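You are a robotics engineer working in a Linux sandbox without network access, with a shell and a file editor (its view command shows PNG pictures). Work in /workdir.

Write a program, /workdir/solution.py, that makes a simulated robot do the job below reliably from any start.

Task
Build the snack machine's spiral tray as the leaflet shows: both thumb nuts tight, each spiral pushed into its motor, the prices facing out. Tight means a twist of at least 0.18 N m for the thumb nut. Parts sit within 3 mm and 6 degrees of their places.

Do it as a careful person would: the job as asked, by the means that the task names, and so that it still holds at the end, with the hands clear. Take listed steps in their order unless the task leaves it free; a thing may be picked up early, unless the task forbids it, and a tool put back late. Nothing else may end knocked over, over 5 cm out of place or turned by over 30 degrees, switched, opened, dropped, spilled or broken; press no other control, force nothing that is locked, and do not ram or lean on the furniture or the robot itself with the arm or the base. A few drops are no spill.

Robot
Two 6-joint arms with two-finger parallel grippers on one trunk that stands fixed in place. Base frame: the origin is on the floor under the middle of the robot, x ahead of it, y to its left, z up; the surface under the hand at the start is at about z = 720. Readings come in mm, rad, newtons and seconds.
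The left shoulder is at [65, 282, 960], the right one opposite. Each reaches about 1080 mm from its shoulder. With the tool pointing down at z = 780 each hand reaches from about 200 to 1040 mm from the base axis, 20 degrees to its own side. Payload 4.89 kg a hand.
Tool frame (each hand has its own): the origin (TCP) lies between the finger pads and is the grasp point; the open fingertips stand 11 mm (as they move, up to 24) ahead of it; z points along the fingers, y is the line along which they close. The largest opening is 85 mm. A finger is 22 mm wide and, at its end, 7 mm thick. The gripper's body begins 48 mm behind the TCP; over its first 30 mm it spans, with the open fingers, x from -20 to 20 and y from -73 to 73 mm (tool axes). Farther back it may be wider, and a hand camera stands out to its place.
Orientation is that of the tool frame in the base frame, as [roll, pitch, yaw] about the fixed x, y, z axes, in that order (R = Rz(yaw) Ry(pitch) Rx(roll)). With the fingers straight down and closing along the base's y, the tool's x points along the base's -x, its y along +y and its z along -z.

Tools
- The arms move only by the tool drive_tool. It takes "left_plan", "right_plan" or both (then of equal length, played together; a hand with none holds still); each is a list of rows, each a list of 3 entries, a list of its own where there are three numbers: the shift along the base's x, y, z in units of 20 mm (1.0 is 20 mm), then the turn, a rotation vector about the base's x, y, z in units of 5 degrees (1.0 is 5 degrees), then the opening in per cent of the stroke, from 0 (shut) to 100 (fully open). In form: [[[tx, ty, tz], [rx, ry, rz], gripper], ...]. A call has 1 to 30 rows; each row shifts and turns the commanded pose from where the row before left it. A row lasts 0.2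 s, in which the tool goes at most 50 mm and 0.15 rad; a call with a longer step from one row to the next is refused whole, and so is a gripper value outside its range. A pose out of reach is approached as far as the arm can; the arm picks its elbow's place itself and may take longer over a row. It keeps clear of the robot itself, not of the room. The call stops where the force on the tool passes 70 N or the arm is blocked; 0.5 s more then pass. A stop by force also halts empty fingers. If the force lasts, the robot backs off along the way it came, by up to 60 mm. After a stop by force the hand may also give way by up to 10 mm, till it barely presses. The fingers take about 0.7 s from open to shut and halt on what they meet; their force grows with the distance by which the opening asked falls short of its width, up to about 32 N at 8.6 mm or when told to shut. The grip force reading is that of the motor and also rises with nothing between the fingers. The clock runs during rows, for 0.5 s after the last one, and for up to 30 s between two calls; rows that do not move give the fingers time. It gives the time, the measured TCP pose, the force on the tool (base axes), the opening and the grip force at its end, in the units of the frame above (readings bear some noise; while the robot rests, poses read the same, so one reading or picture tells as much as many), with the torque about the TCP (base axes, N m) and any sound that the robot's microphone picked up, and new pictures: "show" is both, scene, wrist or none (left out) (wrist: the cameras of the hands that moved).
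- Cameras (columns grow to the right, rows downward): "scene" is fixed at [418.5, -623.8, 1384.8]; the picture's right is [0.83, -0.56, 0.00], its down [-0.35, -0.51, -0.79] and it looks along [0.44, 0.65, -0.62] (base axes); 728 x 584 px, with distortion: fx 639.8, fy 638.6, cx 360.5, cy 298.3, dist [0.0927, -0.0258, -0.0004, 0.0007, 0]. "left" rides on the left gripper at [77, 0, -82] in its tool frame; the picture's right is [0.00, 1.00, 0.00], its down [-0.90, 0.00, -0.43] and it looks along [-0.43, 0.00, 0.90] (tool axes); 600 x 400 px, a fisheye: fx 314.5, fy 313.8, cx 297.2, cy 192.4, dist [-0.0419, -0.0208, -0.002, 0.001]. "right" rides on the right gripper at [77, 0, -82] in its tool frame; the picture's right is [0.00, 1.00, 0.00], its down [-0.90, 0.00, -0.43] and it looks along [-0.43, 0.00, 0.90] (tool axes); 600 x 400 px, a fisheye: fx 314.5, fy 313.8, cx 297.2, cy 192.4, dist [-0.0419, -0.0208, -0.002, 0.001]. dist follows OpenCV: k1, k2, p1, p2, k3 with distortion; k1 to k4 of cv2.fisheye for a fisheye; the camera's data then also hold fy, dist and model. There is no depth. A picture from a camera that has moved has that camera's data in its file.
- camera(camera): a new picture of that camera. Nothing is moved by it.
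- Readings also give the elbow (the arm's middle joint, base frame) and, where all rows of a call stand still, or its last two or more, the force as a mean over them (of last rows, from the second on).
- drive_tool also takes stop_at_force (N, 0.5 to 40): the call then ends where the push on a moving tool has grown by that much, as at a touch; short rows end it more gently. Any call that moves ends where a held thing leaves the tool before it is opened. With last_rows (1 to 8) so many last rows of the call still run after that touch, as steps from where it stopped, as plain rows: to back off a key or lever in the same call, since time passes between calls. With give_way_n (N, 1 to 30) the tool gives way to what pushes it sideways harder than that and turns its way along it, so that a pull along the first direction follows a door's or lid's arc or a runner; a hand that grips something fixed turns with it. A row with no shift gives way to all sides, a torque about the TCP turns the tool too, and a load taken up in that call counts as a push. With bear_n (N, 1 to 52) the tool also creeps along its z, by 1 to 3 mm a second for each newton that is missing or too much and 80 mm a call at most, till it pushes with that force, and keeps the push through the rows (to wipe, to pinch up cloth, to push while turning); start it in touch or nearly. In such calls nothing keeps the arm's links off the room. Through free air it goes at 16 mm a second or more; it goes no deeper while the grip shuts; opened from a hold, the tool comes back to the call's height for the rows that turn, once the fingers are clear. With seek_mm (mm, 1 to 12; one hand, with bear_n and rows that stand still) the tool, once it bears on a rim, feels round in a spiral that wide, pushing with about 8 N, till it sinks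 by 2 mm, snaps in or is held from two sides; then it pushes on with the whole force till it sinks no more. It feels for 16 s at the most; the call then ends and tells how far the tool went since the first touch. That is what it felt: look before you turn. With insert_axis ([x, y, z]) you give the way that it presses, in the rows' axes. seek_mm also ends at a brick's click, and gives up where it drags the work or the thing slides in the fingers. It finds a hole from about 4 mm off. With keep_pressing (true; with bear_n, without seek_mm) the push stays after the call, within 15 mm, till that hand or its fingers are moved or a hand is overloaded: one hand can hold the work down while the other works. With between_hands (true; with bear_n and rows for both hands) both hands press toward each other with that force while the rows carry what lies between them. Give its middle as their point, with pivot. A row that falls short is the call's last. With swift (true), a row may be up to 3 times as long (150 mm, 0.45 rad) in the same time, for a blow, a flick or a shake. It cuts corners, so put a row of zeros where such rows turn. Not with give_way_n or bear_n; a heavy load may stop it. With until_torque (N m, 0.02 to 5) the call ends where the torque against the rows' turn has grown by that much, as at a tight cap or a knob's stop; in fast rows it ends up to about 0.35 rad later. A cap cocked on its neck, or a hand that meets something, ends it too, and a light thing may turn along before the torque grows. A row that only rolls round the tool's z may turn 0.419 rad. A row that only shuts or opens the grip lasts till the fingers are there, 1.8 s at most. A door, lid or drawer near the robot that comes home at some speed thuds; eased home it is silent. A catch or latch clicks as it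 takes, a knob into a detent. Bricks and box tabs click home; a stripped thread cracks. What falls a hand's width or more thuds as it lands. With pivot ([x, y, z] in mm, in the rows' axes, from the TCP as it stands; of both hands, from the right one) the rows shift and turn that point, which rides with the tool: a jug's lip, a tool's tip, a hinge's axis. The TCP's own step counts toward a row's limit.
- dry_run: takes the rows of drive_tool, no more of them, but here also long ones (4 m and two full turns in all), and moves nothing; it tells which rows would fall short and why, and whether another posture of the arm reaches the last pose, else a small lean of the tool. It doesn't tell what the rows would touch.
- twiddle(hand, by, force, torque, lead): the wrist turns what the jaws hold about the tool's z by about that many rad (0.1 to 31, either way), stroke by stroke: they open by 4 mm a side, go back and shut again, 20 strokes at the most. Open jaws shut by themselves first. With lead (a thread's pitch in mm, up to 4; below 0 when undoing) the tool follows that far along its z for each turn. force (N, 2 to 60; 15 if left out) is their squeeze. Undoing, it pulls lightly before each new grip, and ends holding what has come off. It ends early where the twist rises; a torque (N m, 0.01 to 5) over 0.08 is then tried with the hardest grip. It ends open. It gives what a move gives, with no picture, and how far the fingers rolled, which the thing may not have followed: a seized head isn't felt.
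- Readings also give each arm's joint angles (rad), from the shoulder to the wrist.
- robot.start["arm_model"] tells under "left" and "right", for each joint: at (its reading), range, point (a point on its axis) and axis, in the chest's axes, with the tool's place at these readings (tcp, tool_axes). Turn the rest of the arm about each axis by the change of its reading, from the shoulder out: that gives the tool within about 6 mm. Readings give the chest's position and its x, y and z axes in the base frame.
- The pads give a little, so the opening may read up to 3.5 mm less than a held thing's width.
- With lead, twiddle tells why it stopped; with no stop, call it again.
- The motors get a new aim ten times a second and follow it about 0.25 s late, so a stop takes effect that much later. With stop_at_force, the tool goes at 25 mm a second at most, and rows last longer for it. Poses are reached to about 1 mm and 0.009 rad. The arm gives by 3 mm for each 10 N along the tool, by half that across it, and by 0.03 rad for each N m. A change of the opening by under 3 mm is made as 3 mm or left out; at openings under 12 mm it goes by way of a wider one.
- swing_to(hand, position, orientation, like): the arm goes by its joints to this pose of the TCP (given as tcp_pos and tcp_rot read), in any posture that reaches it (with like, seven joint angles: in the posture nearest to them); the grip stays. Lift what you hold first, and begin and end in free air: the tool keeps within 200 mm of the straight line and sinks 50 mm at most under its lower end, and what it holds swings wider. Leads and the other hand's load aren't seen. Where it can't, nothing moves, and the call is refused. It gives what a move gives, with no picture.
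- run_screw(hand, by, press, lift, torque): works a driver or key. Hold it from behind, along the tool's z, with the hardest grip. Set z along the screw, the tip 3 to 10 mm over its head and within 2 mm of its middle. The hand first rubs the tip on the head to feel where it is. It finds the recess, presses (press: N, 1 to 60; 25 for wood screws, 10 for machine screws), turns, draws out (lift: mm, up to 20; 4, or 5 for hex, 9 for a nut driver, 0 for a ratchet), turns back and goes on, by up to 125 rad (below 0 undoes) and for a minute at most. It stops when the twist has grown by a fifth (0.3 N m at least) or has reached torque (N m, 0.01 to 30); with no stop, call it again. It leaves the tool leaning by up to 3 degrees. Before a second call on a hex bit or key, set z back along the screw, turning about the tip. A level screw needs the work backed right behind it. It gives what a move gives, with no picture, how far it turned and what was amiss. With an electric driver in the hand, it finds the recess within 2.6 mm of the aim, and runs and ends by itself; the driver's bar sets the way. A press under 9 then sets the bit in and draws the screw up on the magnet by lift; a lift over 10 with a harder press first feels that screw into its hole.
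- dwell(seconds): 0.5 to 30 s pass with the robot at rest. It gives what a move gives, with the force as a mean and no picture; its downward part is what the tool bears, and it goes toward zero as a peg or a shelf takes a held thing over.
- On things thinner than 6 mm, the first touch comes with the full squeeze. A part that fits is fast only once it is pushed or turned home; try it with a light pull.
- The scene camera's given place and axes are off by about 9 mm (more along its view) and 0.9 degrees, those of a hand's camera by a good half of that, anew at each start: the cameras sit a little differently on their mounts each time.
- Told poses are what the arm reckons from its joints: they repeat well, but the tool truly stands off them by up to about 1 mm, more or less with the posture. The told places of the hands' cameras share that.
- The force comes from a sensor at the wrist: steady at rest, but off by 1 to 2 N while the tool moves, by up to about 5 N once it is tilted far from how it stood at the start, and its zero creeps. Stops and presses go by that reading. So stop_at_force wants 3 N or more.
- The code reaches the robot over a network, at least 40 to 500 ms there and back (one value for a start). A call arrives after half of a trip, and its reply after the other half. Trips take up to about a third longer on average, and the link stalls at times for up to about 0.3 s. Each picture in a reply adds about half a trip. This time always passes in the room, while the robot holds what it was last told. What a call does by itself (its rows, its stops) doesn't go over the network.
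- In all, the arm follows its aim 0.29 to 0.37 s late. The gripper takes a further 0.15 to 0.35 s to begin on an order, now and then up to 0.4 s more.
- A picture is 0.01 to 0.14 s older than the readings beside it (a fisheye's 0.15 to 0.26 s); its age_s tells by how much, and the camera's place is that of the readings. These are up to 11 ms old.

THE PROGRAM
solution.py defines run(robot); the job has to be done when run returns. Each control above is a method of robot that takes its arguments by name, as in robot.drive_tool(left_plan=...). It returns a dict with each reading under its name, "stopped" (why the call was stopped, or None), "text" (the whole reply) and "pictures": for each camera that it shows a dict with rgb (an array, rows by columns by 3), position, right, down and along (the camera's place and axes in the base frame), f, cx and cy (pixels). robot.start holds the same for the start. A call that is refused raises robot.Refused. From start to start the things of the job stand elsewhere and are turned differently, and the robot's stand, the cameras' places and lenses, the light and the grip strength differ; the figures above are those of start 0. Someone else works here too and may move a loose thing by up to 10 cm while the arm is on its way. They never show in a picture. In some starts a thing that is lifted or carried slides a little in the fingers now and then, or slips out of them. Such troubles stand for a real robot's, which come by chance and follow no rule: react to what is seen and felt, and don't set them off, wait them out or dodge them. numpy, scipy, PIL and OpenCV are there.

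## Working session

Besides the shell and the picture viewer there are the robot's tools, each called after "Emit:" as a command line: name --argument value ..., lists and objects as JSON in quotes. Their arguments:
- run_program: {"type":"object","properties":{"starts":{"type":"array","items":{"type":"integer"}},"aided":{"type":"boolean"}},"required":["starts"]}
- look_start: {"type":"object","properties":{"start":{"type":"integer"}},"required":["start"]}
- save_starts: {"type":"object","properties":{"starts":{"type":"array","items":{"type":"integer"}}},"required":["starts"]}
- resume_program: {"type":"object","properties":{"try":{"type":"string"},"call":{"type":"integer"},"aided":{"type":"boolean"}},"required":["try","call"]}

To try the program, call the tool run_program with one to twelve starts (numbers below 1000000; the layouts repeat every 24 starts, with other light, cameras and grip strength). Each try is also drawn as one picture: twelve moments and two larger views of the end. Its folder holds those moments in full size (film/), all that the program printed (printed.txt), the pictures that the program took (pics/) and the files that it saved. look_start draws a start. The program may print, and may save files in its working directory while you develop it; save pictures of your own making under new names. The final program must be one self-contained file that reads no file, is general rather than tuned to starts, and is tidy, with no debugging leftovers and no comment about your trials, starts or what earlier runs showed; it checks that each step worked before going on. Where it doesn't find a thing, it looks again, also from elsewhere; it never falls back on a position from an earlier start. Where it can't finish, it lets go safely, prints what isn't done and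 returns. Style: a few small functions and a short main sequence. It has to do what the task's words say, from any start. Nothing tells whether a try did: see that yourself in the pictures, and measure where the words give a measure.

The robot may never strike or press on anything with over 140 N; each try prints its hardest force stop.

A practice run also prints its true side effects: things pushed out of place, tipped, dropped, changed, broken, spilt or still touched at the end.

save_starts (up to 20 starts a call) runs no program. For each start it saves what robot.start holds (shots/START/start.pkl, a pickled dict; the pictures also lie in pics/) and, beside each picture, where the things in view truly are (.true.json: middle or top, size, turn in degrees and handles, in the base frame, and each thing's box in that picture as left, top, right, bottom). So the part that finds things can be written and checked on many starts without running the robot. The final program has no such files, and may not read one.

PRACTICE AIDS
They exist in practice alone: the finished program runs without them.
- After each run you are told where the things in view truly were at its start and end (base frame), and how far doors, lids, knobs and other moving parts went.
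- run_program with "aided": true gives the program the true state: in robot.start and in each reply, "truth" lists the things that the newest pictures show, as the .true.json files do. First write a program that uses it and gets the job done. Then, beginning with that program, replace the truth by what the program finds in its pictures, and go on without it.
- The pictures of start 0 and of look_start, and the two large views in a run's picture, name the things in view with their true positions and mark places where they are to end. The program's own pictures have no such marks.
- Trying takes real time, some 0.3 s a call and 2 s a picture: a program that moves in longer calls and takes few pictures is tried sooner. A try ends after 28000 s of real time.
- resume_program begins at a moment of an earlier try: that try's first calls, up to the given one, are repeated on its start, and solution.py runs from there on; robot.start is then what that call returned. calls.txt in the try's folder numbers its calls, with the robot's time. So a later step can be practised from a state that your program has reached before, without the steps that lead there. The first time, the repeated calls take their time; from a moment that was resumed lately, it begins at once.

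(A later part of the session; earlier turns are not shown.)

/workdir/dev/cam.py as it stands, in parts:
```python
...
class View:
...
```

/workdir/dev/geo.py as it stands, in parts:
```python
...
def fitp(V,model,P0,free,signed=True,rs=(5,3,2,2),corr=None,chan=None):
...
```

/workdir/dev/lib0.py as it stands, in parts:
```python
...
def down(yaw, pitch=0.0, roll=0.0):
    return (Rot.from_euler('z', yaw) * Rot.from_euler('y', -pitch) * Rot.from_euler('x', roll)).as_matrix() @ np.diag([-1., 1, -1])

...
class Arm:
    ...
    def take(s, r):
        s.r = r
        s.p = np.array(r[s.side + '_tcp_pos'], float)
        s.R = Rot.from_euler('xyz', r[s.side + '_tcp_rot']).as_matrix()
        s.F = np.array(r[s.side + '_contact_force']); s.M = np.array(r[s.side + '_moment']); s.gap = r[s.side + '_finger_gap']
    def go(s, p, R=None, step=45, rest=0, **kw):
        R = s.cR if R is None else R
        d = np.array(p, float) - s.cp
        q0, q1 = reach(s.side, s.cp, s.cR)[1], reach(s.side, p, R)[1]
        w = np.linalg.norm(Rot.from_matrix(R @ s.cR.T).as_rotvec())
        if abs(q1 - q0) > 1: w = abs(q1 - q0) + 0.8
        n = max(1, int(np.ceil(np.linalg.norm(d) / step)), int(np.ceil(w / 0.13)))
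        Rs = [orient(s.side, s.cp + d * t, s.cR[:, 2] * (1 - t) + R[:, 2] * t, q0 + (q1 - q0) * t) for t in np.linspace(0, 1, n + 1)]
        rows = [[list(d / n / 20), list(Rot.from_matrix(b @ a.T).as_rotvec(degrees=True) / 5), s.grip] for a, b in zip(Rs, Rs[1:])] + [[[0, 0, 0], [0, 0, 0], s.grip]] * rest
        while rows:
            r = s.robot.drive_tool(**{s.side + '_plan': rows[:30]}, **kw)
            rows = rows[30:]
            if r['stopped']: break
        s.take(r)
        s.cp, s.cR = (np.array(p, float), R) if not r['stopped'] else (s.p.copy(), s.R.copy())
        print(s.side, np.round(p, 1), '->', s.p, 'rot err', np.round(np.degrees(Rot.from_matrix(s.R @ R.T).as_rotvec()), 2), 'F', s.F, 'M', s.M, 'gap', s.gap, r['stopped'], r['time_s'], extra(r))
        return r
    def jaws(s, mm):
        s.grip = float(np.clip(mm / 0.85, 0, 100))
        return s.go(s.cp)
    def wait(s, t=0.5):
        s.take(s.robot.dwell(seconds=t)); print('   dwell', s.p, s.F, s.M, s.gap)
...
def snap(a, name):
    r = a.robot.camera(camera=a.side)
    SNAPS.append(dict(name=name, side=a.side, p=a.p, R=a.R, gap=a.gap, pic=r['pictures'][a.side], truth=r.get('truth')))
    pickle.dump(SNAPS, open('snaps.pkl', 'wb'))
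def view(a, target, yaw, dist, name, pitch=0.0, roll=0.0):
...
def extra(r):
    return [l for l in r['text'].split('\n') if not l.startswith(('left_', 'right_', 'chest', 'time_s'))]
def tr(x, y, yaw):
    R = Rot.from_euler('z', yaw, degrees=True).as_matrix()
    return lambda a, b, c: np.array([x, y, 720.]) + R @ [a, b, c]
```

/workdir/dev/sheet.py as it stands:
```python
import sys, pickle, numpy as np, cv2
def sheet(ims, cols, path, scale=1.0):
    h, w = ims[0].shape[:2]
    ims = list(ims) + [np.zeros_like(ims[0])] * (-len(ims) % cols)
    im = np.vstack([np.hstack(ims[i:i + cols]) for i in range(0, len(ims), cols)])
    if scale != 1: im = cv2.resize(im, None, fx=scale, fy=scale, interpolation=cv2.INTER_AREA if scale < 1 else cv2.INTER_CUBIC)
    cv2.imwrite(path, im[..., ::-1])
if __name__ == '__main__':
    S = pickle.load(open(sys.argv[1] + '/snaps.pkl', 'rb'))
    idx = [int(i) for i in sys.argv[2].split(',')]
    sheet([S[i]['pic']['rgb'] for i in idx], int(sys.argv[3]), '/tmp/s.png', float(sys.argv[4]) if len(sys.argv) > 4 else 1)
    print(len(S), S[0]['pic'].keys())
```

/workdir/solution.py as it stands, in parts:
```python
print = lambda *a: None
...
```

View /tmp/s.png

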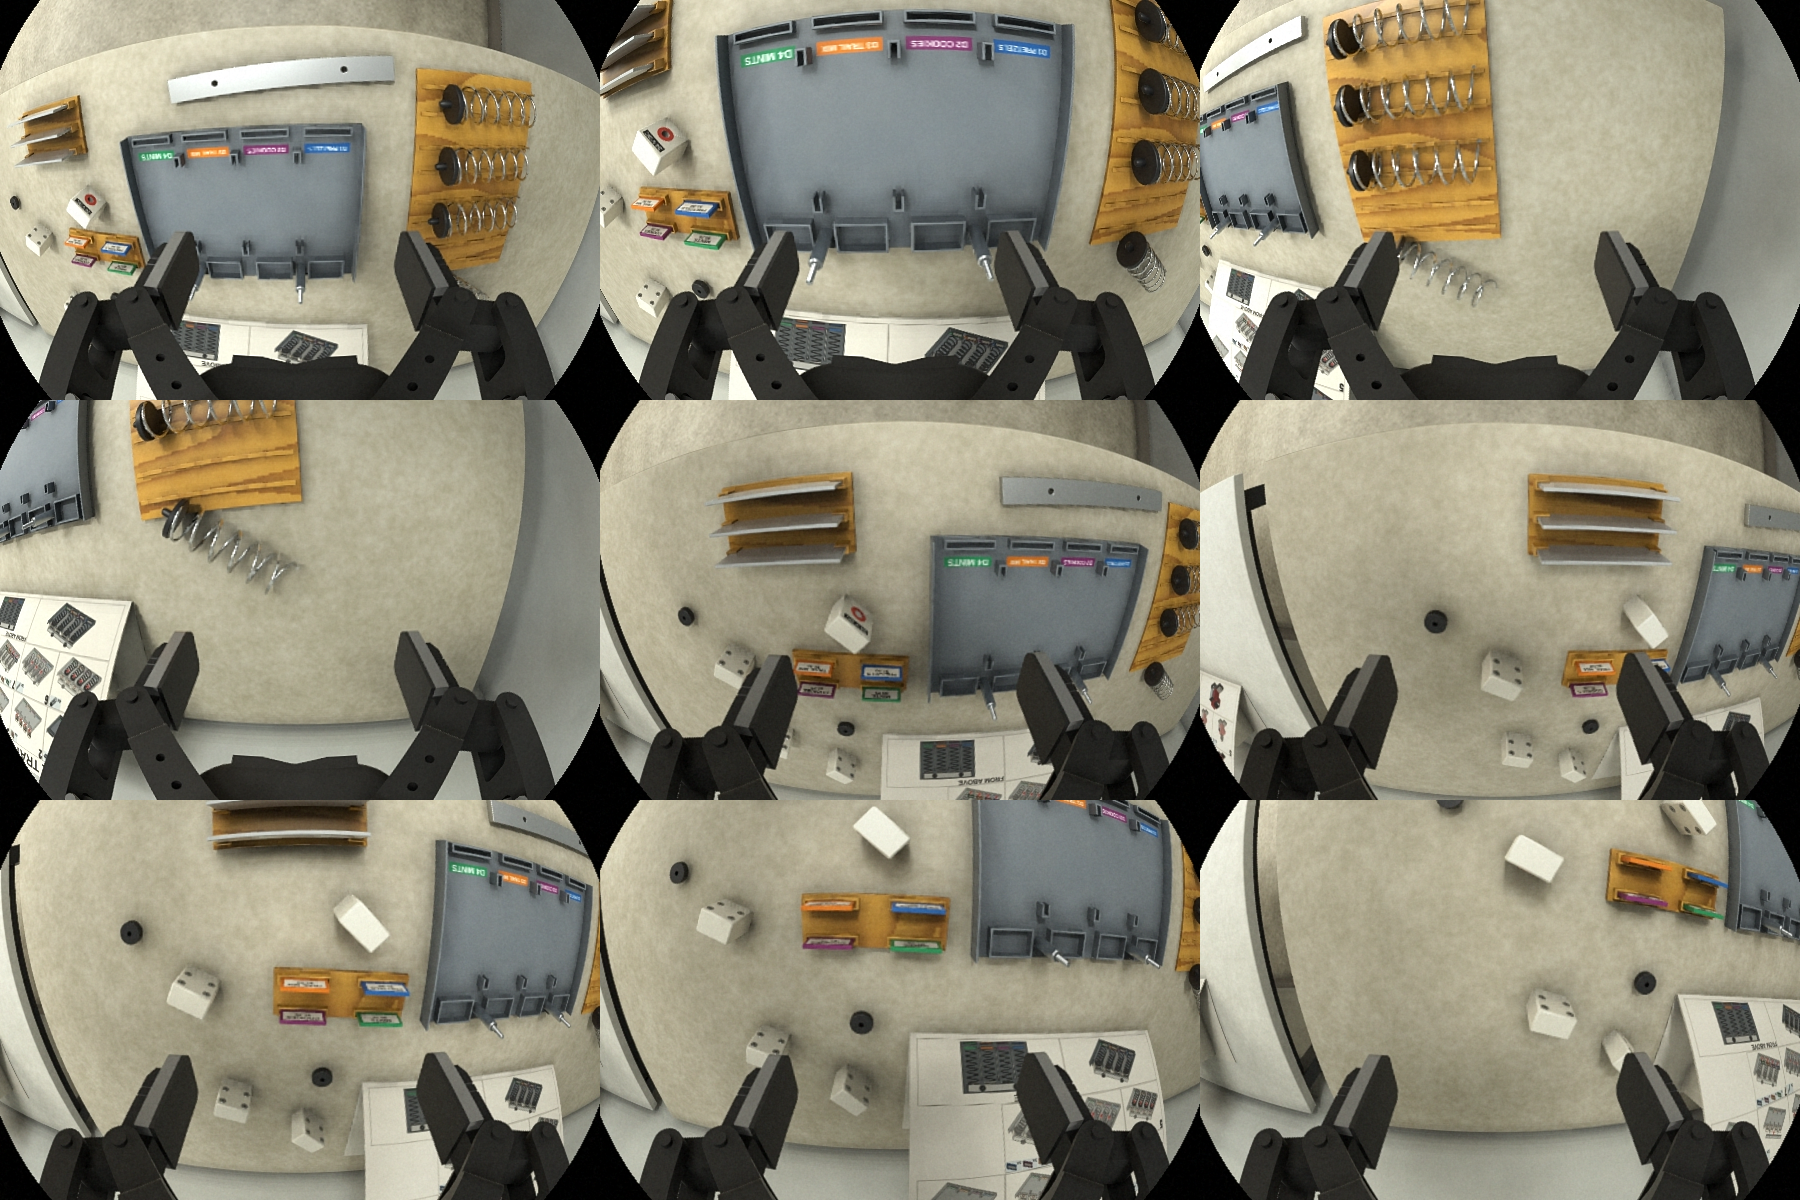

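```bash
cd /workdir; cat > dev/exp.sh <<'E'
#!/bin/bash
cat dev/lib0.py > solution.py; cat >> solution.py
E
chmod +x dev/exp.sh; dev/exp.sh <<'E'
rad = np.radians
def run(robot):
    L, R = Arm(robot, 'left'), Arm(robot, 'right')
    T = tr(814.39, 136.72, 1.18)
    R.go([500, -400, 1000], down(0))
    # bar to the tray floor
    L.jaws(55)
    L.go([604, 184, 850], down(rad(-72)), rest=2); snap(L, 'overbar')
    L.go([604, 184, 746], step=20, rest=2); L.jaws(0); snap(L, 'bar held')
    L.go([604, 184, 860], rest=2); L.wait(); snap(L, 'bar up')
    L.go(T(25, 0, 140), down(rad(-88.8)), rest=2)
    L.go(T(25, 0, 45)); L.go(T(25, 0, 25), step=4, stop_at_force=4); L.jaws(55)
    L.go(T(25, 0, 120))
    # drag
    L.jaws(30); L.go(T(-78, 0, 120), down(rad(1.18))); L.go(T(-78, 0, 33), step=20, rest=2); L.jaws(0)
    L.go(T(-78, 0, 33) + [-110, 0, 0], step=10, rest=3); L.jaws(30); L.go(L.cp + [0, 0, 150]); L.jaws(85)
    L.go([700, 137, 900], rest=2); snap(L, 'tray')
    L.go([720, 137, 900], down(1.57), rest=2); snap(L, 'tray')
    L.go([720, 137, 900], down(-1.57), rest=2); snap(L, 'tray')
    L.go([450, 520, 1000], down(0))
E
```

```text
(no output)
```

Emit:
run_program --starts '[0]' --aided true

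```text
start 0: the program crashed; ended at 60 s after 31 calls; force stops 0; side effects: none; picture: runs/008_start0/film.png
truly, at the start (base frame, mm): spiral tray middle [815.0, 136.0, 763.0], turned -89.0 degrees; spiral motor middle [745.0, -340.0, 748.0], turned 26.0 degrees; spiral motor middle [600.0, -231.0, 748.0], turned 113.0 degrees; spiral motor middle [880.0, -304.0, 748.0], turned -36.0 degrees; spiral motor middle [999.0, -281.0, 748.0], turned -140.0 degrees; clamp bar middle [604.0, 184.0, 726.0], turned -72.0 degrees; wire spiral middle [627.0, 492.0, 750.0], turned 173.0 degrees; wire spiral middle [706.0, 483.0, 750.0], turned 173.0 degrees; wire spiral middle [786.0, 474.0, 750.0], turned 173.0 degrees; wire spiral middle [865.0, 465.0, 750.0], turned 173.0 degrees; lane divider middle [710.0, -158.0, 754.0], turned 15.0 degrees; lane divider middle [744.0, -149.0, 754.0], turned 15.0 degrees; lane divider middle [778.0, -141.0, 754.0], turned 15.0 degrees; blue price tag middle [843.0, -103.0, 744.0], turned -86.0 degrees; purple price tag middle [889.0, -191.0, 744.0], turned -86.0 degrees; orange price tag middle [849.0, -193.0, 744.0], turned -86.0 degrees
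truly, at the end (base frame, mm): spiral tray middle [722.0, 138.0, 763.0], turned -89.0 degrees; spiral motor middle [745.0, -340.0, 748.0], turned 26.0 degrees; spiral motor middle [600.0, -231.0, 748.0], turned 113.0 degrees; spiral motor middle [880.0, -304.0, 748.0], turned -36.0 degrees; spiral motor middle [999.0, -281.0, 748.0], turned -140.0 degrees; clamp bar middle [751.0, 138.0, 732.0], turned -89.0 degrees; wire spiral middle [706.0, 483.0, 750.0], turned 173.0 degrees; wire spiral middle [786.0, 474.0, 750.0], turned 173.0 degrees; wire spiral middle [865.0, 465.0, 750.0], turned 173.0 degrees; lane divider middle [710.0, -158.0, 754.0], turned 15.0 degrees; lane divider middle [744.0, -149.0, 754.0], turned 15.0 degrees; lane divider middle [778.0, -141.0, 754.0], turned 15.0 degrees; blue price tag middle [843.0, -103.0, 744.0], turned -86.0 degrees; purple price tag middle [889.0, -191.0, 744.0], turned -86.0 degrees; orange price tag middle [849.0, -193.0, 744.0], turned -86.0 degrees; green price tag middle [883.0, -101.0, 744.0], turned -86.0 degrees
6 135.9 752.7] rot err [-0.1   0.28 -0.17] F [-0.6 -0.4  1.2] M [ 0.06 -0.1   0.01] gap 30.4 None 32.9 ["left joints allow a turn about the tool's z of: [3.142, -2.793]"]
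left [736.4 135.1 753. ] -> [736.6 135.2 753. ] rot err [-0.21  0.28 -0.17] F [-0.1 -2.9  0.7] M [-0.08 -0.08  0.05] gap 10.8 None 34.6 ["left joints allow a turn about the tool's z of: [3.142, -2.793]"]
left [626.4 135.1 753. ] -> [631.  136.5 753. ] rot err [-0.08 -0.4  -0.17] F [13.7  0.9 -0.2] M [ 0.1  -0.19  0.  ] gap 10.8 None 38.3 ["left joints allow a turn about the tool's z of: [3.316, -2.793]"]
left [626.4 135.1 753. ] -> [630.3 136.2 752.7] rot err [-0.09 -0.29 -0.11] F [-0.1 -0.8  0.3] M [ 0.13 -0.02  0.01] gap 30.4 None 40.2 ["left joints allow a turn about the tool's z of: [3.316, -2.793]"]
left [626.4 135.1 903. ] -> [626.4 135.6 902.6] rot err [-0.21  0.28 -0.06] F [-0.1  0.3  0. ] M [-0.05 -0.01 -0.01] gap 30.4 None 41.9 ["left joints allow a turn about the tool's z of: [3.316, -2.793]"]
left [626.4 135.1 903. ] -> [626.6 135.6 902.8] rot err [-0.21  0.4  -0.11] F [-0.1  0.2 -0.4] M [-0.04 -0.03 -0.01] gap 84.7 None 43.8 ["left joints allow a turn about the tool's z of: [3.316, -2.793]"]
left [700 137 900] -> [700.  137.6 899.9] rot err [-0.21  0.4  -0.11] F [-0.4 -0.4 -0.2] M [ 0.03 -0.07  0.01] gap 84.7 None 45.5 ["left joints allow a turn about the tool's z of: [3.142, -2.793]"]
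left [720 137 900] -> [721.2 137.6 899.9] rot err [-0.4   0.03 -0.14] F [-1.  -0.2 -0.1] M [ 0.   -0.15  0.01] gap 84.7 None 50.9 ["left joints allow a turn about the tool's z of: [4.712, -1.222]"]
left [720 137 900] -> [721.2 137.5 900.1] rot err [0.46 0.32 0.14] F [-0.1  0.   0.1] M [-0.01 -0.02  0.01] gap 84.7 None 59.5 ["left joints allow a turn about the tool's z of: [1.571, -4.363]"]
Traceback (most recent call last):
  File "solution.py", line 95, in run
    L.go([450, 520, 1000], down(0))
    ~~~~^^^^^^^^^^^^^^^^^^^^^^^^^^^
  File "solution.py", line 45, in go
    r = s.robot.drive_tool(**{s.side + '_plan': rows[:30]}, **kw)
Refused: row 13 steps farther than a row can; nothing moved
```

```bash
cd /workdir; cut -c1-190 runs/008_start0/printed.txt | head -30; cat runs/008_start0/calls.txt | cut -c1-200 | tail -12; python dev/sheet.py runs/008_start0 0,1,2,3,4,5 3
```

```text
right [ 500 -400 1000] -> [ 500.2 -399.4 1000.1] rot err [0.32 0.23 0.09] F [0.1 0.6 0.3] M [-0.1   0.04  0.01] gap 85.0 None 1.8 ["right joints allow a turn about the tool's z of: [3.316, -
left [ 548.8  303.9 1004. ] -> [ 548.9  303.7 1004.1] rot err [0. 0. 0.] F [0.3 0.  0. ] M [0.01 0.04 0.  ] gap 55.3 None 3.5 ["left joints allow a turn about the tool's z of: [2.967, -2.967
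left [604 184 850] -> [604.  183.8 849.4] rot err [ 0.14 -0.05 -0.05] F [-0.1  0.   0.7] M [-0.01 -0.02  0.01] gap 55.3 None 7.8 ["left joints allow a turn about the tool's z of: [1.92, -4.0
left [604 184 746] -> [604.4 183.9 745.5] rot err [ 0.14 -0.05  0.06] F [-0.6 -0.1  0.2] M [ 0.03 -0.1   0.02] gap 55.3 None 10.6 ["left joints allow a turn about the tool's z of: [1.92, -4.
left [604. 184. 746.] -> [604.4 183.8 745.6] rot err [ 0.14 -0.05  0.06] F [-0.6 -0.5  0.2] M [ 0.11 -0.05  0.05] gap 30.1 None 12.8 ["left joints allow a turn about the tool's z of: [1.92, 
left [604 184 860] -> [604.2 183.9 860.2] rot err [ 0.14 -0.05  0.06] F [ 0.  -0.4 -2.7] M [ 0.06 -0.02 -0.01] gap 30.1 None 14.9 ["left joints allow a turn about the tool's z of: [1.92, -4.
   dwell [604.2 183.9 860.1] [-0.1 -0.7 -2.5] [ 0.1  -0.02 -0.02] 30.1
left [839.4 137.2 860. ] -> [839.6 136.8 859.4] rot err [-0.28 -0.1   0.13] F [-0.3  0.  -2.4] M [-0.03 -0.05  0.01] gap 30.1 None 18.8 ["left joints allow a turn about the tool's z of: [1.5
left [839.4 137.2 765. ] -> [839.8 137.2 764.3] rot err [-0.28 -0.1   0.19] F [-0.4 -0.3 -1.6] M [ 0.04 -0.07  0.01] gap 30.1 None 20.3 ["left joints allow a turn about the tool's z of: [1.5
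left [839.4 137.2 745. ] -> [839.8 136.9 761.6] rot err [-0.28 -0.1   0.19] F [-0.7 -0.3 -1.1] M [ 0.   -0.11  0.03] gap 30.1 stopped in row 3 (left hand): the force on the tool changed by a
left [839.8 136.9 761.6] -> [839.5 136.9 763. ] rot err [ 0.4  -0.11 -0.11] F [-1.   0.1  2.4] M [ 0.04 -0.07  0.01] gap 55.6 None 23.2 ["left joints allow a turn about the tool's z of: [1.5
left [839.4 137.2 840. ] -> [838.9 137.7 839.9] rot err [ 0.4 -0.1  0. ] F [-0.7 -0.5  0.1] M [ 0.07 -0.1  -0.01] gap 55.6 None 24.5 ["left joints allow a turn about the tool's z of: [1.571,
left [839.4 137.2 840. ] -> [839.  137.4 839.8] rot err [0.4  0.01 0.  ] F [-0.1 -0.2  0.1] M [ 0.03 -0.02 -0.02] gap 30.4 None 25.9 ["left joints allow a turn about the tool's z of: [1.571,
left [736.4 135.1 840. ] -> [736.5 135.2 840. ] rot err [-0.1   0.28 -0.17] F [-0.1  0.   0.5] M [ 0.02 -0.02  0.  ] gap 30.4 None 30.6 ["left joints allow a turn about the tool's z of: [3.1
left [736.4 135.1 753. ] -> [736.6 135.9 752.7] rot err [-0.1   0.28 -0.17] F [-0.6 -0.4  1.2] M [ 0.06 -0.1   0.01] gap 30.4 None 32.9 ["left joints allow a turn about the tool's z of: [3.1
left [736.4 135.1 753. ] -> [736.6 135.2 753. ] rot err [-0.21  0.28 -0.17] F [-0.1 -2.9  0.7] M [-0.08 -0.08  0.05] gap 10.8 None 34.6 ["left joints allow a turn about the tool's z of: [3.1
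left [626.4 135.1 753. ] -> [631.  136.5 753. ] rot err [-0.08 -0.4  -0.17] F [13.7  0.9 -0.2] M [ 0.1  -0.19  0.  ] gap 10.8 None 38.3 ["left joints allow a turn about the tool's z of: [3.3
left [626.4 135.1 753. ] -> [630.3 136.2 752.7] rot err [-0.09 -0.29 -0.11] F [-0.1 -0.8  0.3] M [ 0.13 -0.02  0.01] gap 30.4 None 40.2 ["left joints allow a turn about the tool's z of: [3.3
left [626.4 135.1 903. ] -> [626.4 135.6 902.6] rot err [-0.21  0.28 -0.06] F [-0.1  0.3  0. ] M [-0.05 -0.01 -0.01] gap 30.4 None 41.9 ["left joints allow a turn about the tool's z of: [3.3
left [626.4 135.1 903. ] -> [626.6 135.6 902.8] rot err [-0.21  0.4  -0.11] F [-0.1  0.2 -0.4] M [-0.04 -0.03 -0.01] gap 84.7 None 43.8 ["left joints allow a turn about the tool's z of: [3.3
left [700 137 900] -> [700.  137.6 899.9] rot err [-0.21  0.4  -0.11] F [-0.4 -0.4 -0.2] M [ 0.03 -0.07  0.01] gap 84.7 None 45.5 ["left joints allow a turn about the tool's z of: [3.142, -2
left [720 137 900] -> [721.2 137.6 899.9] rot err [-0.4   0.03 -0.14] F [-1.  -0.2 -0.1] M [ 0.   -0.15  0.01] gap 84.7 None 50.9 ["left joints allow a turn about the tool's z of: [4.712, -1
left [720 137 900] -> [721.2 137.5 900.1] rot err [0.46 0.32 0.14] F [-0.1  0.   0.1] M [-0.01 -0.02  0.01] gap 84.7 None 59.5 ["left joints allow a turn about the tool's z of: [1.571, -4.36
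Traceback (most recent call last):
  File "solution.py", line 95, in run
    L.go([450, 520, 1000], down(0))
19 34.6 s drive_tool
20 38.3 s drive_tool
21 40.2 s drive_tool
22 41.9 s drive_tool
23 43.8 s drive_tool
24 45.5 s drive_tool
25 45.7 s camera
26 50.9 s drive_tool
27 51.0 s camera
28 58.0 s drive_tool
29 59.5 s drive_tool
30 59.7 s camera
6 dict_keys(['position', 'right', 'down', 'along', 'f', 'cx', 'cy', 'fy', 'dist', 'model', 'age_s', 'rgb'])
```

View /tmp/s.png

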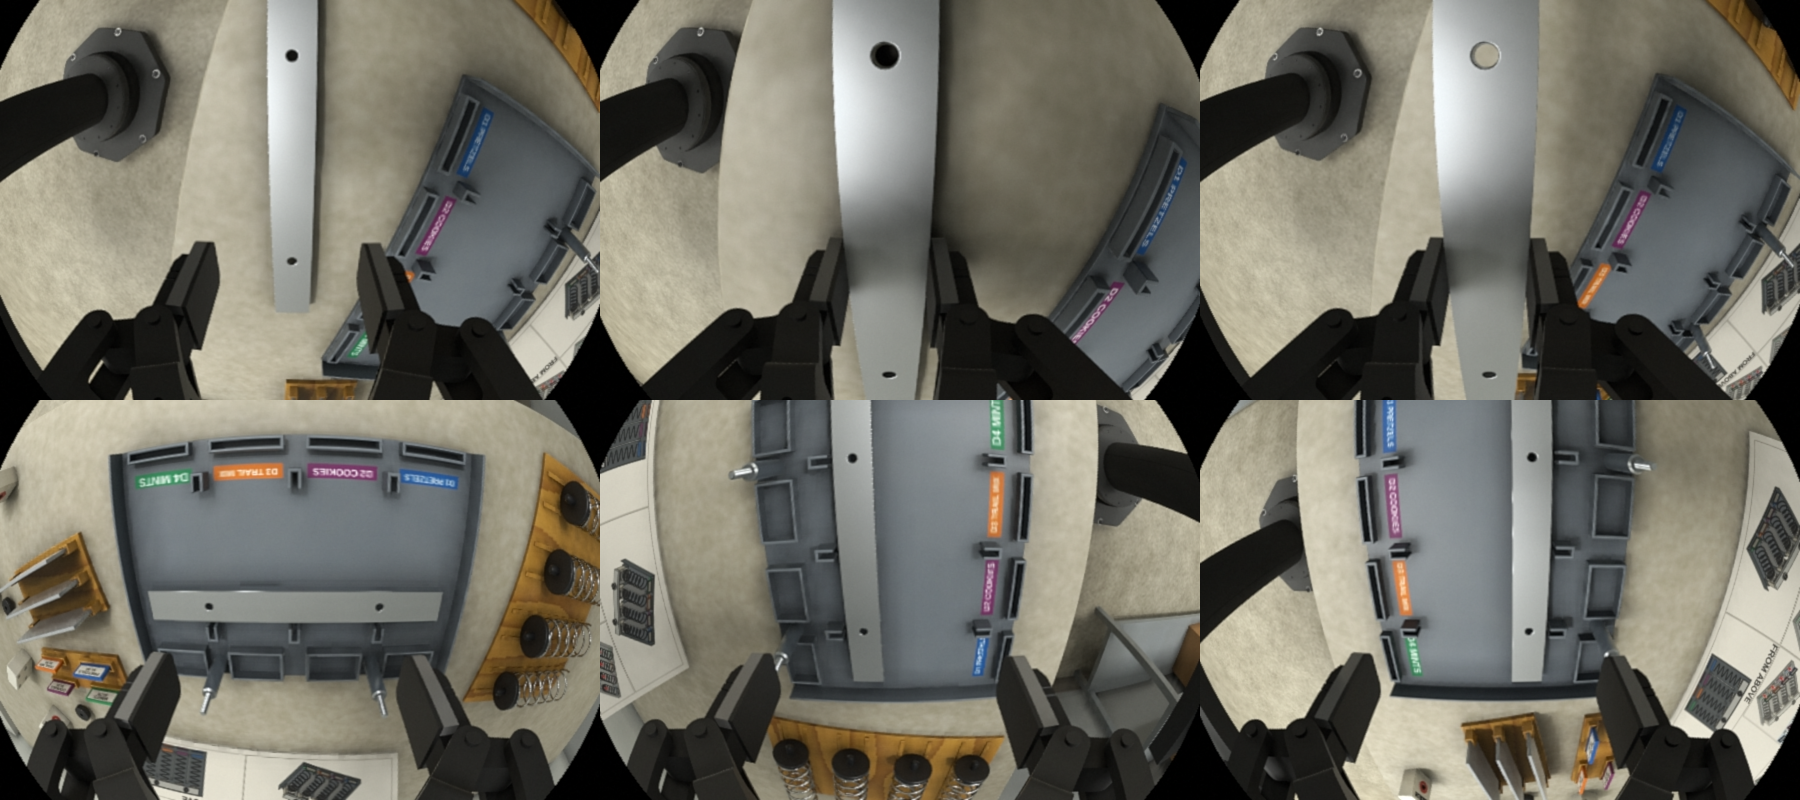

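```bash
cd /workdir
cat > /tmp/f.py <<'E'
import sys; sys.path.insert(0,'dev')
from geo import *
S=pickle.load(open('runs/008_start0/snaps.pkl','rb')); c=np.load('dev/corr1.npy')
V=[View(s,c) for s in S[3:]]
P=dict(x=721,y=138,yaw=1,pitch=75,px=95,pz=19,pw=34.4,ph=52.4,piw=29.2,pih=47.2,sx=-108,sz=16,sw=11.2,sh=58.2,siw=6.2,sih=53.2,c1=56,c2=-80,co=10.2,ci=5.2,cz=23,e1=63.1,e2=-87,i1=60.6,i2=-84.6)
P,_=fitp(V,tray,P,['x','y','yaw'])
for v in V: fitp([v],tray,P,['x','y','yaw'])
E
python /tmp/f.py
```

```text
{'x': 721.45, 'y': 138.37, 'yaw': 1.06} None 1041 0.25
{'x': 721.54, 'y': 138.3, 'yaw': 1.08} None 360 0.25
{'x': 721.36, 'y': 138.28, 'yaw': 1.05} None 336 0.25
{'x': 721.44, 'y': 138.58, 'yaw': 1.05} None 346 0.25
```

```bash
cd /workdir; sed -i 's/int(np.ceil(w \/ 0.13))/int(np.ceil(w \/ 0.11))/' dev/lib0.py
python - <<'E'
import re
s=open('/workdir/dev/lib0.py').read()
s=s.replace("""if not l.startswith(('left_', 'right_', 'chest', 'time_s'))]""","""if not l.startswith(('left_', 'right_', 'chest', 'time_s', 'left joints', 'right joints', 'stopped'))]""")
s=s.replace("""print(s.side, np.round(p, 1), '->', s.p, 'rot err', np.round(np.degrees(Rot.from_matrix(s.R @ R.T).as_rotvec()), 2), 'F', s.F, 'M', s.M, 'gap', s.gap, r['stopped'], r['time_s'], extra(r))""",
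"""print(s.side[0], np.round(p, 1), 'err', np.round(s.p - p, 1), np.round(np.degrees(Rot.from_matrix(s.R @ R.T).as_rotvec()), 1), 'F', s.F, 'M', s.M, 'gap', s.gap, r['stopped'] or '', r['time_s'], extra(r) or '')""")
s+='''
rad = np.radians
def raw(a, rows, **kw):
    r = a.robot.drive_tool(**{a.side + '_plan': rows}, **kw); a.take(r); a.cp, a.cR = a.p.copy(), a.R.copy()
    print(a.side[0], 'raw', kw, a.p, 'F', a.F, 'M', a.M, 'gap', a.gap, r['stopped'] or '', r['time_s'], extra(r)); return r
def still(a, n=1): return [[[0, 0, 0], [0, 0, 0], a.grip]] * n
def settle(a, p, R):
    for _ in range(2):
        a.cp, a.cR = a.p.copy(), a.R.copy(); a.go(p, R, rest=2)
'''
open('/workdir/dev/lib0.py','w').write(s)
E
dev/exp.sh <<'E'
def run(robot):
    L, R = Arm(robot, 'left'), Arm(robot, 'right')
    L.go([720, 300, 1000], down(-0.7)); L.go([450, 520, 1000], down(0))
    T = tr(721.3, 139.4, 1.18)
    R.jaws(50)
    R.go([600, -231, 860], down(rad(-67)), rest=2); snap(R, 'over motor')
    R.go([600, -231, 771.5], step=20, rest=2); snap(R, 'at motor'); R.jaws(0); snap(R, 'held')
    R.go([600, -231, 900], rest=2); R.wait(); snap(R, 'up')
    R.go(T(95, -112.5, 180), down(rad(91.18)))
    R.go(T(95, -112.5, 77), step=20, rest=2); settle(R, T(95, -112.5, 77), down(rad(91.18))); snap(R, 'hover')
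    R.go(T(95, -112.5, 54), step=2, stop_at_force=4); snap(R, 'down')
    raw(R, still(R, 2), bear_n=8, seek_mm=3); snap(R, 'seek')
    R.jaws(45); R.go(R.cp + [0, 0, 100], rest=2); snap(R, 'after')
E
```

```text
(no output)
```

Emit:
resume_program --try "runs/008_start0" --call 30 --aided true

```text
start 0: the program ran to its end; ended at 120 s after 24 calls; force stops 0; side effects: none; picture: runs/009_start0/film.png
truly, at the start (base frame, mm): spiral tray middle [815.0, 136.0, 763.0], turned -89.0 degrees; spiral motor middle [745.0, -340.0, 748.0], turned 26.0 degrees; spiral motor middle [600.0, -231.0, 748.0], turned 113.0 degrees; spiral motor middle [880.0, -304.0, 748.0], turned -36.0 degrees; spiral motor middle [999.0, -281.0, 748.0], turned -140.0 degrees; clamp bar middle [604.0, 184.0, 726.0], turned -72.0 degrees; wire spiral middle [627.0, 492.0, 750.0], turned 173.0 degrees; wire spiral middle [706.0, 483.0, 750.0], turned 173.0 degrees; wire spiral middle [786.0, 474.0, 750.0], turned 173.0 degrees; wire spiral middle [865.0, 465.0, 750.0], turned 173.0 degrees; lane divider middle [710.0, -158.0, 754.0], turned 15.0 degrees; lane divider middle [744.0, -149.0, 754.0], turned 15.0 degrees; lane divider middle [778.0, -141.0, 754.0], turned 15.0 degrees; blue price tag middle [843.0, -103.0, 744.0], turned -86.0 degrees; purple price tag middle [889.0, -191.0, 744.0], turned -86.0 degrees; orange price tag middle [849.0, -193.0, 744.0], turned -86.0 degrees
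truly, at the end (base frame, mm): spiral tray middle [722.0, 138.0, 763.0], turned -89.0 degrees; spiral motor middle [745.0, -340.0, 748.0], turned 26.0 degrees; spiral motor middle [818.0, 27.0, 754.0], turned -88.0 degrees; spiral motor middle [880.0, -304.0, 748.0], turned -36.0 degrees; spiral motor middle [999.0, -281.0, 748.0], turned -140.0 degrees; clamp bar middle [751.0, 138.0, 732.0], turned -89.0 degrees; wire spiral middle [706.0, 483.0, 750.0], turned 173.0 degrees; wire spiral middle [786.0, 474.0, 750.0], turned 173.0 degrees; wire spiral middle [865.0, 465.0, 750.0], turned 173.0 degrees; lane divider middle [710.0, -158.0, 754.0], turned 15.0 degrees; lane divider middle [744.0, -149.0, 754.0], turned 15.0 degrees; lane divider middle [778.0, -141.0, 754.0], turned 15.0 degrees; blue price tag middle [843.0, -103.0, 744.0], turned -86.0 degrees; purple price tag middle [889.0, -191.0, 744.0], turned -86.0 degrees; orange price tag middle [849.0, -193.0, 744.0], turned -86.0 degrees; green price tag middle [883.0, -101.0, 744.0], turned -86.0 degrees
l [ 720  300 1000] err [-1.1 -0.7 -0.2] [ 0.2 -0.1 -0.2] F [-0.5 -0.6  0.4] M [ 0.07 -0.1   0.  ] gap 84.7  62.4 
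l [ 450  520 1000] err [-1.5 -0.8 -0.2] [ 0.  -0.5 -0.5] F [-0.4  0.2  0. ] M [-0.02 -0.07  0.01] gap 84.7  64.9 
r [ 499.8 -399.7 1000.3] err [0.1 0.  0. ] [0. 0. 0.] F [0.5 0.4 0.2] M [-0.07  0.07  0.01] gap 50.4  66.6 
r [ 600 -231  860] err [ 1.1  1.3 -1.3] [-0.3 -0.2 -0. ] F [0.1 0.3 0.1] M [-0.05  0.03  0.02] gap 50.4  72.3 
r [ 600.  -231.   771.5] err [ 0.9  1.1 -0.8] [-0.3 -0.2 -0. ] F [-0.3  0.7  0.4] M [-0.1  -0.03  0.01] gap 50.0  74.9 
r [ 600.  -231.   771.5] err [ 0.8  1.1 -0.7] [-0.3 -0.2 -0. ] F [0.  0.5 0.4] M [-0.06 -0.01  0.02] gap 28.0  77.5 
r [ 600 -231  900] err [ 1.1  1.  -0.7] [-0.2 -0.2 -0. ] F [ 0.7  1.  -1.6] M [-0.16  0.12  0.  ] gap 28.0  79.7 
   dwell [ 601.1 -230.1  899.3] [ 0.4  0.7 -1.6] [-0.1   0.07 -0.02] 28.0
r [818.6  28.9 900. ] err [ 1.   1.9 -0.9] [-0.  0.  0.] F [-0.1  0.5 -1. ] M [-0.07 -0.02  0.01] gap 28.0  88.0 
r [818.6  28.9 797. ] err [ 1.6  1.6 -1. ] [-0.  0.  0.] F [-0.2  0.2 -1. ] M [-0.03 -0.01  0.01] gap 28.0  90.5 
r [818.6  28.9 797. ] err [-0.2  0.7 -0.3] [-0.  0.  0.] F [ 0.2  0.9 -0.9] M [-0.12  0.05  0.02] gap 28.0  92.0 
r [818.6  28.9 797. ] err [-0.1 -0.6  0.6] [-0.  0.  0.] F [ 0.4  0.7 -1. ] M [-0.1   0.08  0.  ] gap 28.0  93.5 
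r [818.6  28.9 774. ] err [ 0.  -0.5  2.9] [-0.   0.1  0. ] F [0.1 0.1 0.8] M [-0.02  0.03  0.01] gap 28.0 stopped in row 12 (right hand): the force on the tool changed by as much as was asked; the commanded pose now lies on the row's line, as far along as the tool got 97.3 
r raw {'bear_n': 8, 'seek_mm': 3} [818.2  28.1 776.6] F [9.5 8.6 0.5] M [ 0.2  -0.37 -0.13] gap 28.3  115.0 ['the right tool went since the first touch: [-0.5, -0.2, -0.2]']
r [818.2  28.1 776.6] err [ 0.  -0.1  0. ] [-0.   0.1 -0.2] F [ 0.1  0.1 -0.6] M [-0.01  0.04 -0.01] gap 44.8  117.7 
r [818.2  28.1 876.6] err [-3.4 -3.4 -3.3] [-0.6  1.1 -0.2] F [-0.1  0.6 -0.4] M [-0.08  0.02  0.  ] gap 44.8  119.6
```

```bash
cd /workdir; python dev/sheet.py runs/009_start0 0,1,2,4,5,7 3; tail -3 runs/009_start0/calls.txt
```

```text
8 dict_keys(['position', 'right', 'down', 'along', 'f', 'cx', 'cy', 'fy', 'dist', 'model', 'age_s', 'rgb'])
52 117.7 s drive_tool
53 119.6 s drive_tool
54 119.7 s camera
```

View /tmp/s.png

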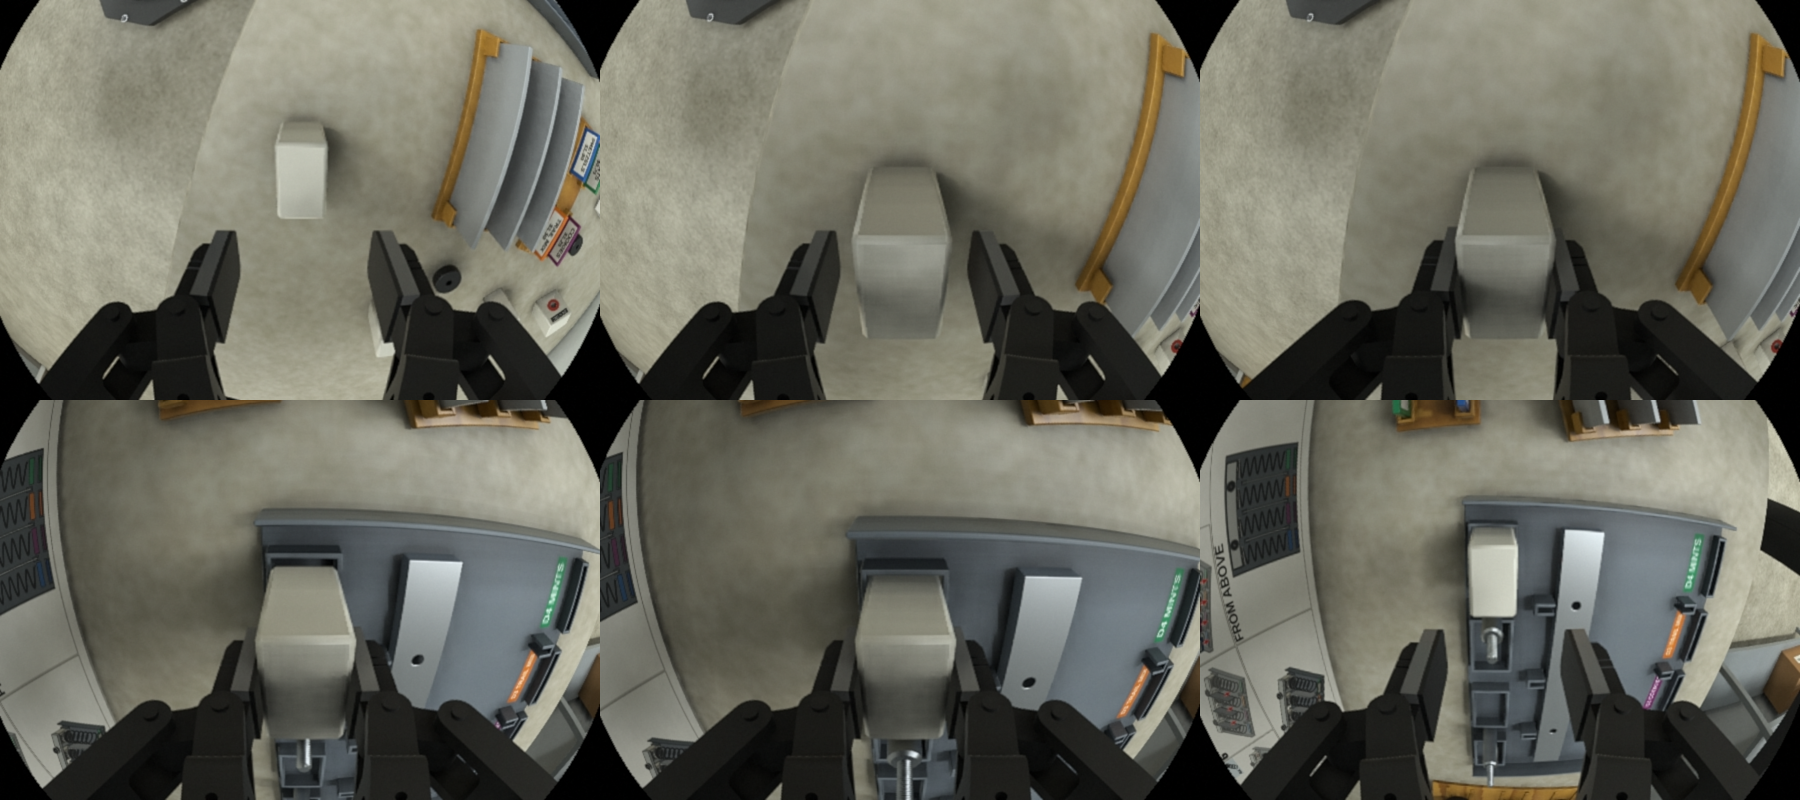

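```bash
cd /workdir; dev/exp.sh <<'E'
def run(robot):
    L, R = Arm(robot, 'left'), Arm(robot, 'right')
    R.grip = 45/.85
    R.go([760, -100, 900], down(0.5)); R.jaws(85)
    for yaw in (0.5, -1.0, 2.0): view(R, [772, -283, 730], yaw, 150, 'nut')
    view(R, [772, -283, 730], 0.3, 170, 'nut', pitch=-0.0, roll=0.0)
    R.go([700, -300, 950], down(0.3))
    T = tr(721.45, 138.37, 1.06)
    L.jaws(42)
    L.go(T(29, 0, 140), down(rad(-89)), rest=2); snap(L, 'bar')
    L.go(T(29-1, 0, 43+2), step=20, rest=2); snap(L, 'bar')
    L.go(T(29, 0, 140), down(rad(-89)), rest=2)
E
```

```text
(no output)
```

Emit:
resume_program --try "runs/009_start0" --call 54 --aided true

```text
start 0: the program ran to its end; ended at 172 s after 25 calls; force stops 0; side effects: none; picture: runs/010_start0/film.png
truly, at the start (base frame, mm): spiral tray middle [815.0, 136.0, 763.0], turned -89.0 degrees; spiral motor middle [745.0, -340.0, 748.0], turned 26.0 degrees; spiral motor middle [600.0, -231.0, 748.0], turned 113.0 degrees; spiral motor middle [880.0, -304.0, 748.0], turned -36.0 degrees; spiral motor middle [999.0, -281.0, 748.0], turned -140.0 degrees; clamp bar middle [604.0, 184.0, 726.0], turned -72.0 degrees; wire spiral middle [627.0, 492.0, 750.0], turned 173.0 degrees; wire spiral middle [706.0, 483.0, 750.0], turned 173.0 degrees; wire spiral middle [786.0, 474.0, 750.0], turned 173.0 degrees; wire spiral middle [865.0, 465.0, 750.0], turned 173.0 degrees; lane divider middle [710.0, -158.0, 754.0], turned 15.0 degrees; lane divider middle [744.0, -149.0, 754.0], turned 15.0 degrees; lane divider middle [778.0, -141.0, 754.0], turned 15.0 degrees; blue price tag middle [843.0, -103.0, 744.0], turned -86.0 degrees; purple price tag middle [889.0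, -191.0, 744.0], turned -86.0 degrees; orange price tag middle [849.0, -193.0, 744.0], turned -86.0 degrees
truly, at the end (base frame, mm): spiral tray middle [722.0, 138.0, 763.0], turned -89.0 degrees; spiral motor middle [745.0, -340.0, 748.0], turned 26.0 degrees; spiral motor middle [818.0, 27.0, 754.0], turned -88.0 degrees; spiral motor middle [880.0, -304.0, 748.0], turned -36.0 degrees; spiral motor middle [999.0, -281.0, 748.0], turned -140.0 degrees; clamp bar middle [751.0, 138.0, 732.0], turned -89.0 degrees; wire spiral middle [627.0, 492.0, 750.0], turned 173.0 degrees; wire spiral middle [706.0, 483.0, 750.0], turned 173.0 degrees; wire spiral middle [786.0, 474.0, 750.0], turned 173.0 degrees; wire spiral middle [865.0, 465.0, 750.0], turned 173.0 degrees; lane divider middle [710.0, -158.0, 754.0], turned 15.0 degrees; lane divider middle [744.0, -149.0, 754.0], turned 15.0 degrees; lane divider middle [778.0, -141.0, 754.0], turned 15.0 degrees; blue price tag middle [843.0, -103.0, 744.0], turned -86.0 degrees; purple price tag middle [889.0, -191.0, 744.0], turned -86.0 degrees; orange price tag middle [849.0, -193.0, 744.0], turned -86.0 degrees
r [ 760 -100  900] err [-0.2  1.1  0.1] [-0.1  0.1  0. ] F [-0.2  1.  -0.1] M [-0.15  0.01  0.  ] gap 44.8  122.9 
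r [ 760. -100.  900.] err [-0.3  1.1  0. ] [-0.2  0.   0. ] F [-0.2  1.1  0. ] M [-0.14  0.    0.  ] gap 84.7  124.6 
r [ 796.1 -269.8  880. ] err [ 0.2  0.9 -0.2] [-0.   0.1  0. ] F [0.7 0.6 0.2] M [-0.1   0.12  0.  ] gap 84.7  126.3 
r [ 796.1 -269.8  789.6] err [-0.2  0.2  0.1] [-0.2  0.   0. ] F [ 0.   1.2 -0.3] M [-0.19  0.01  0.02] gap 84.7  128.4 
   reach 643 0.48 [0.024, 0.826, 0.0, 1.33, 2.155, 1.574, -0.478]
r [ 796.1 -269.8  880. ] err [-0.4  0.4  0.3] [-0.2  0.   0. ] F [ 0.5  0.9 -0.1] M [-0.13  0.08  0.  ] gap 84.7  130.2 
r [ 786.9 -306.1  880. ] err [0.8 1.6 0.5] [0.  0.1 0.3] F [ 0.4  1.2 -0.1] M [-0.17  0.09  0.02] gap 84.7  135.3 
r [ 786.9 -306.1  789.6] err [0.9 1.6 0.6] [0.  0.1 0.3] F [0.3 1.1 0.9] M [-0.16  0.05  0.01] gap 84.7  137.3 
   reach 628 -0.97 [-0.026, 0.796, 0.0, 1.386, 2.18, 1.571, 0.969]
r [ 786.9 -306.1  880. ] err [0.9 1.5 0.3] [0.  0.1 0.3] F [ 0.2  0.7 -0.8] M [-0.1   0.03  0.  ] gap 84.7  139.1 
r [ 760.6 -258.   880. ] err [-0.3  0.8  0.2] [-0.1 -0.1  0.3] F [0.1 0.8 0.3] M [-0.13  0.01  0.  ] gap 84.7  147.7 
r [ 760.6 -258.   789.6] err [0.3 0.8 0.3] [ 0.  -0.1  0.2] F [ 0.6  1.1 -0.1] M [-0.15  0.1   0.  ] gap 84.7  149.8 
   reach 611 1.96 [0.04, 0.761, 0.0, 1.456, 2.218, 1.571, -1.963]
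r [ 760.6 -258.   880. ] err [-0.1  0.8  0.3] [-0.1 -0.1  0.2] F [-0.6  0.5 -0.2] M [-0.06 -0.09 -0.02] gap 84.7  151.6 
r [ 792.  -276.8  880. ] err [0.4 1.2 0.2] [-0.  -0.   0.4] F [0.1 0.4 0.2] M [-0.07  0.03  0.  ] gap 84.7  157.0 
r [ 792.  -276.8  808.5] err [0.6 1.4 0. ] [-0.  -0.   0.3] F [0.3 0.5 1. ] M [-0.07  0.06  0.01] gap 84.7  158.9 
   reach 640 0.29 [0.014, 0.792, 0.0, 1.339, 2.129, 1.573, -0.291]
r [ 700 -300  950] err [0.3 0.8 0.2] [-0.1 -0.1  0.3] F [-0.4  1.4 -0.5] M [-0.21 -0.03 -0.01] gap 84.7  160.9 
l [ 448.8  519.4 1000. ] err [ 0.2 -0.3  0. ] [0. 0. 0.] F [-0.3  0.1  0.2] M [-0.01 -0.05  0.01] gap 41.6  163.3 
l [750.4 138.9 860. ] err [-0.6 -0.7 -0.2] [ 0.1 -0.   0.1] F [-0.4  0.1  0. ] M [-0.02 -0.05  0.  ] gap 41.6  167.6 
l [749.4 138.9 765. ] err [ 0.1 -0.8  1. ] [ 0.1 -0.2  0.1] F [ 0.5 -0.5  2.3] M [ 0.01 -0.11  0.03] gap 42.0  170.2 
l [750.4 138.9 860. ] err [-0.3 -0.5  0.8] [0.1 0.  0.1] F [-0.6 -0.3 -0.4] M [ 0.03 -0.07 -0.01] gap 41.6  172.3
```

```bash
cd /workdir; python dev/sheet.py runs/010_start0 0,1,2,3,4,5 3; tail -3 runs/010_start0/calls.txt
```

```text
6 dict_keys(['position', 'right', 'down', 'along', 'f', 'cx', 'cy', 'fy', 'dist', 'model', 'age_s', 'rgb'])
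77 170.2 s drive_tool
78 170.3 s camera
79 172.3 s drive_tool
```

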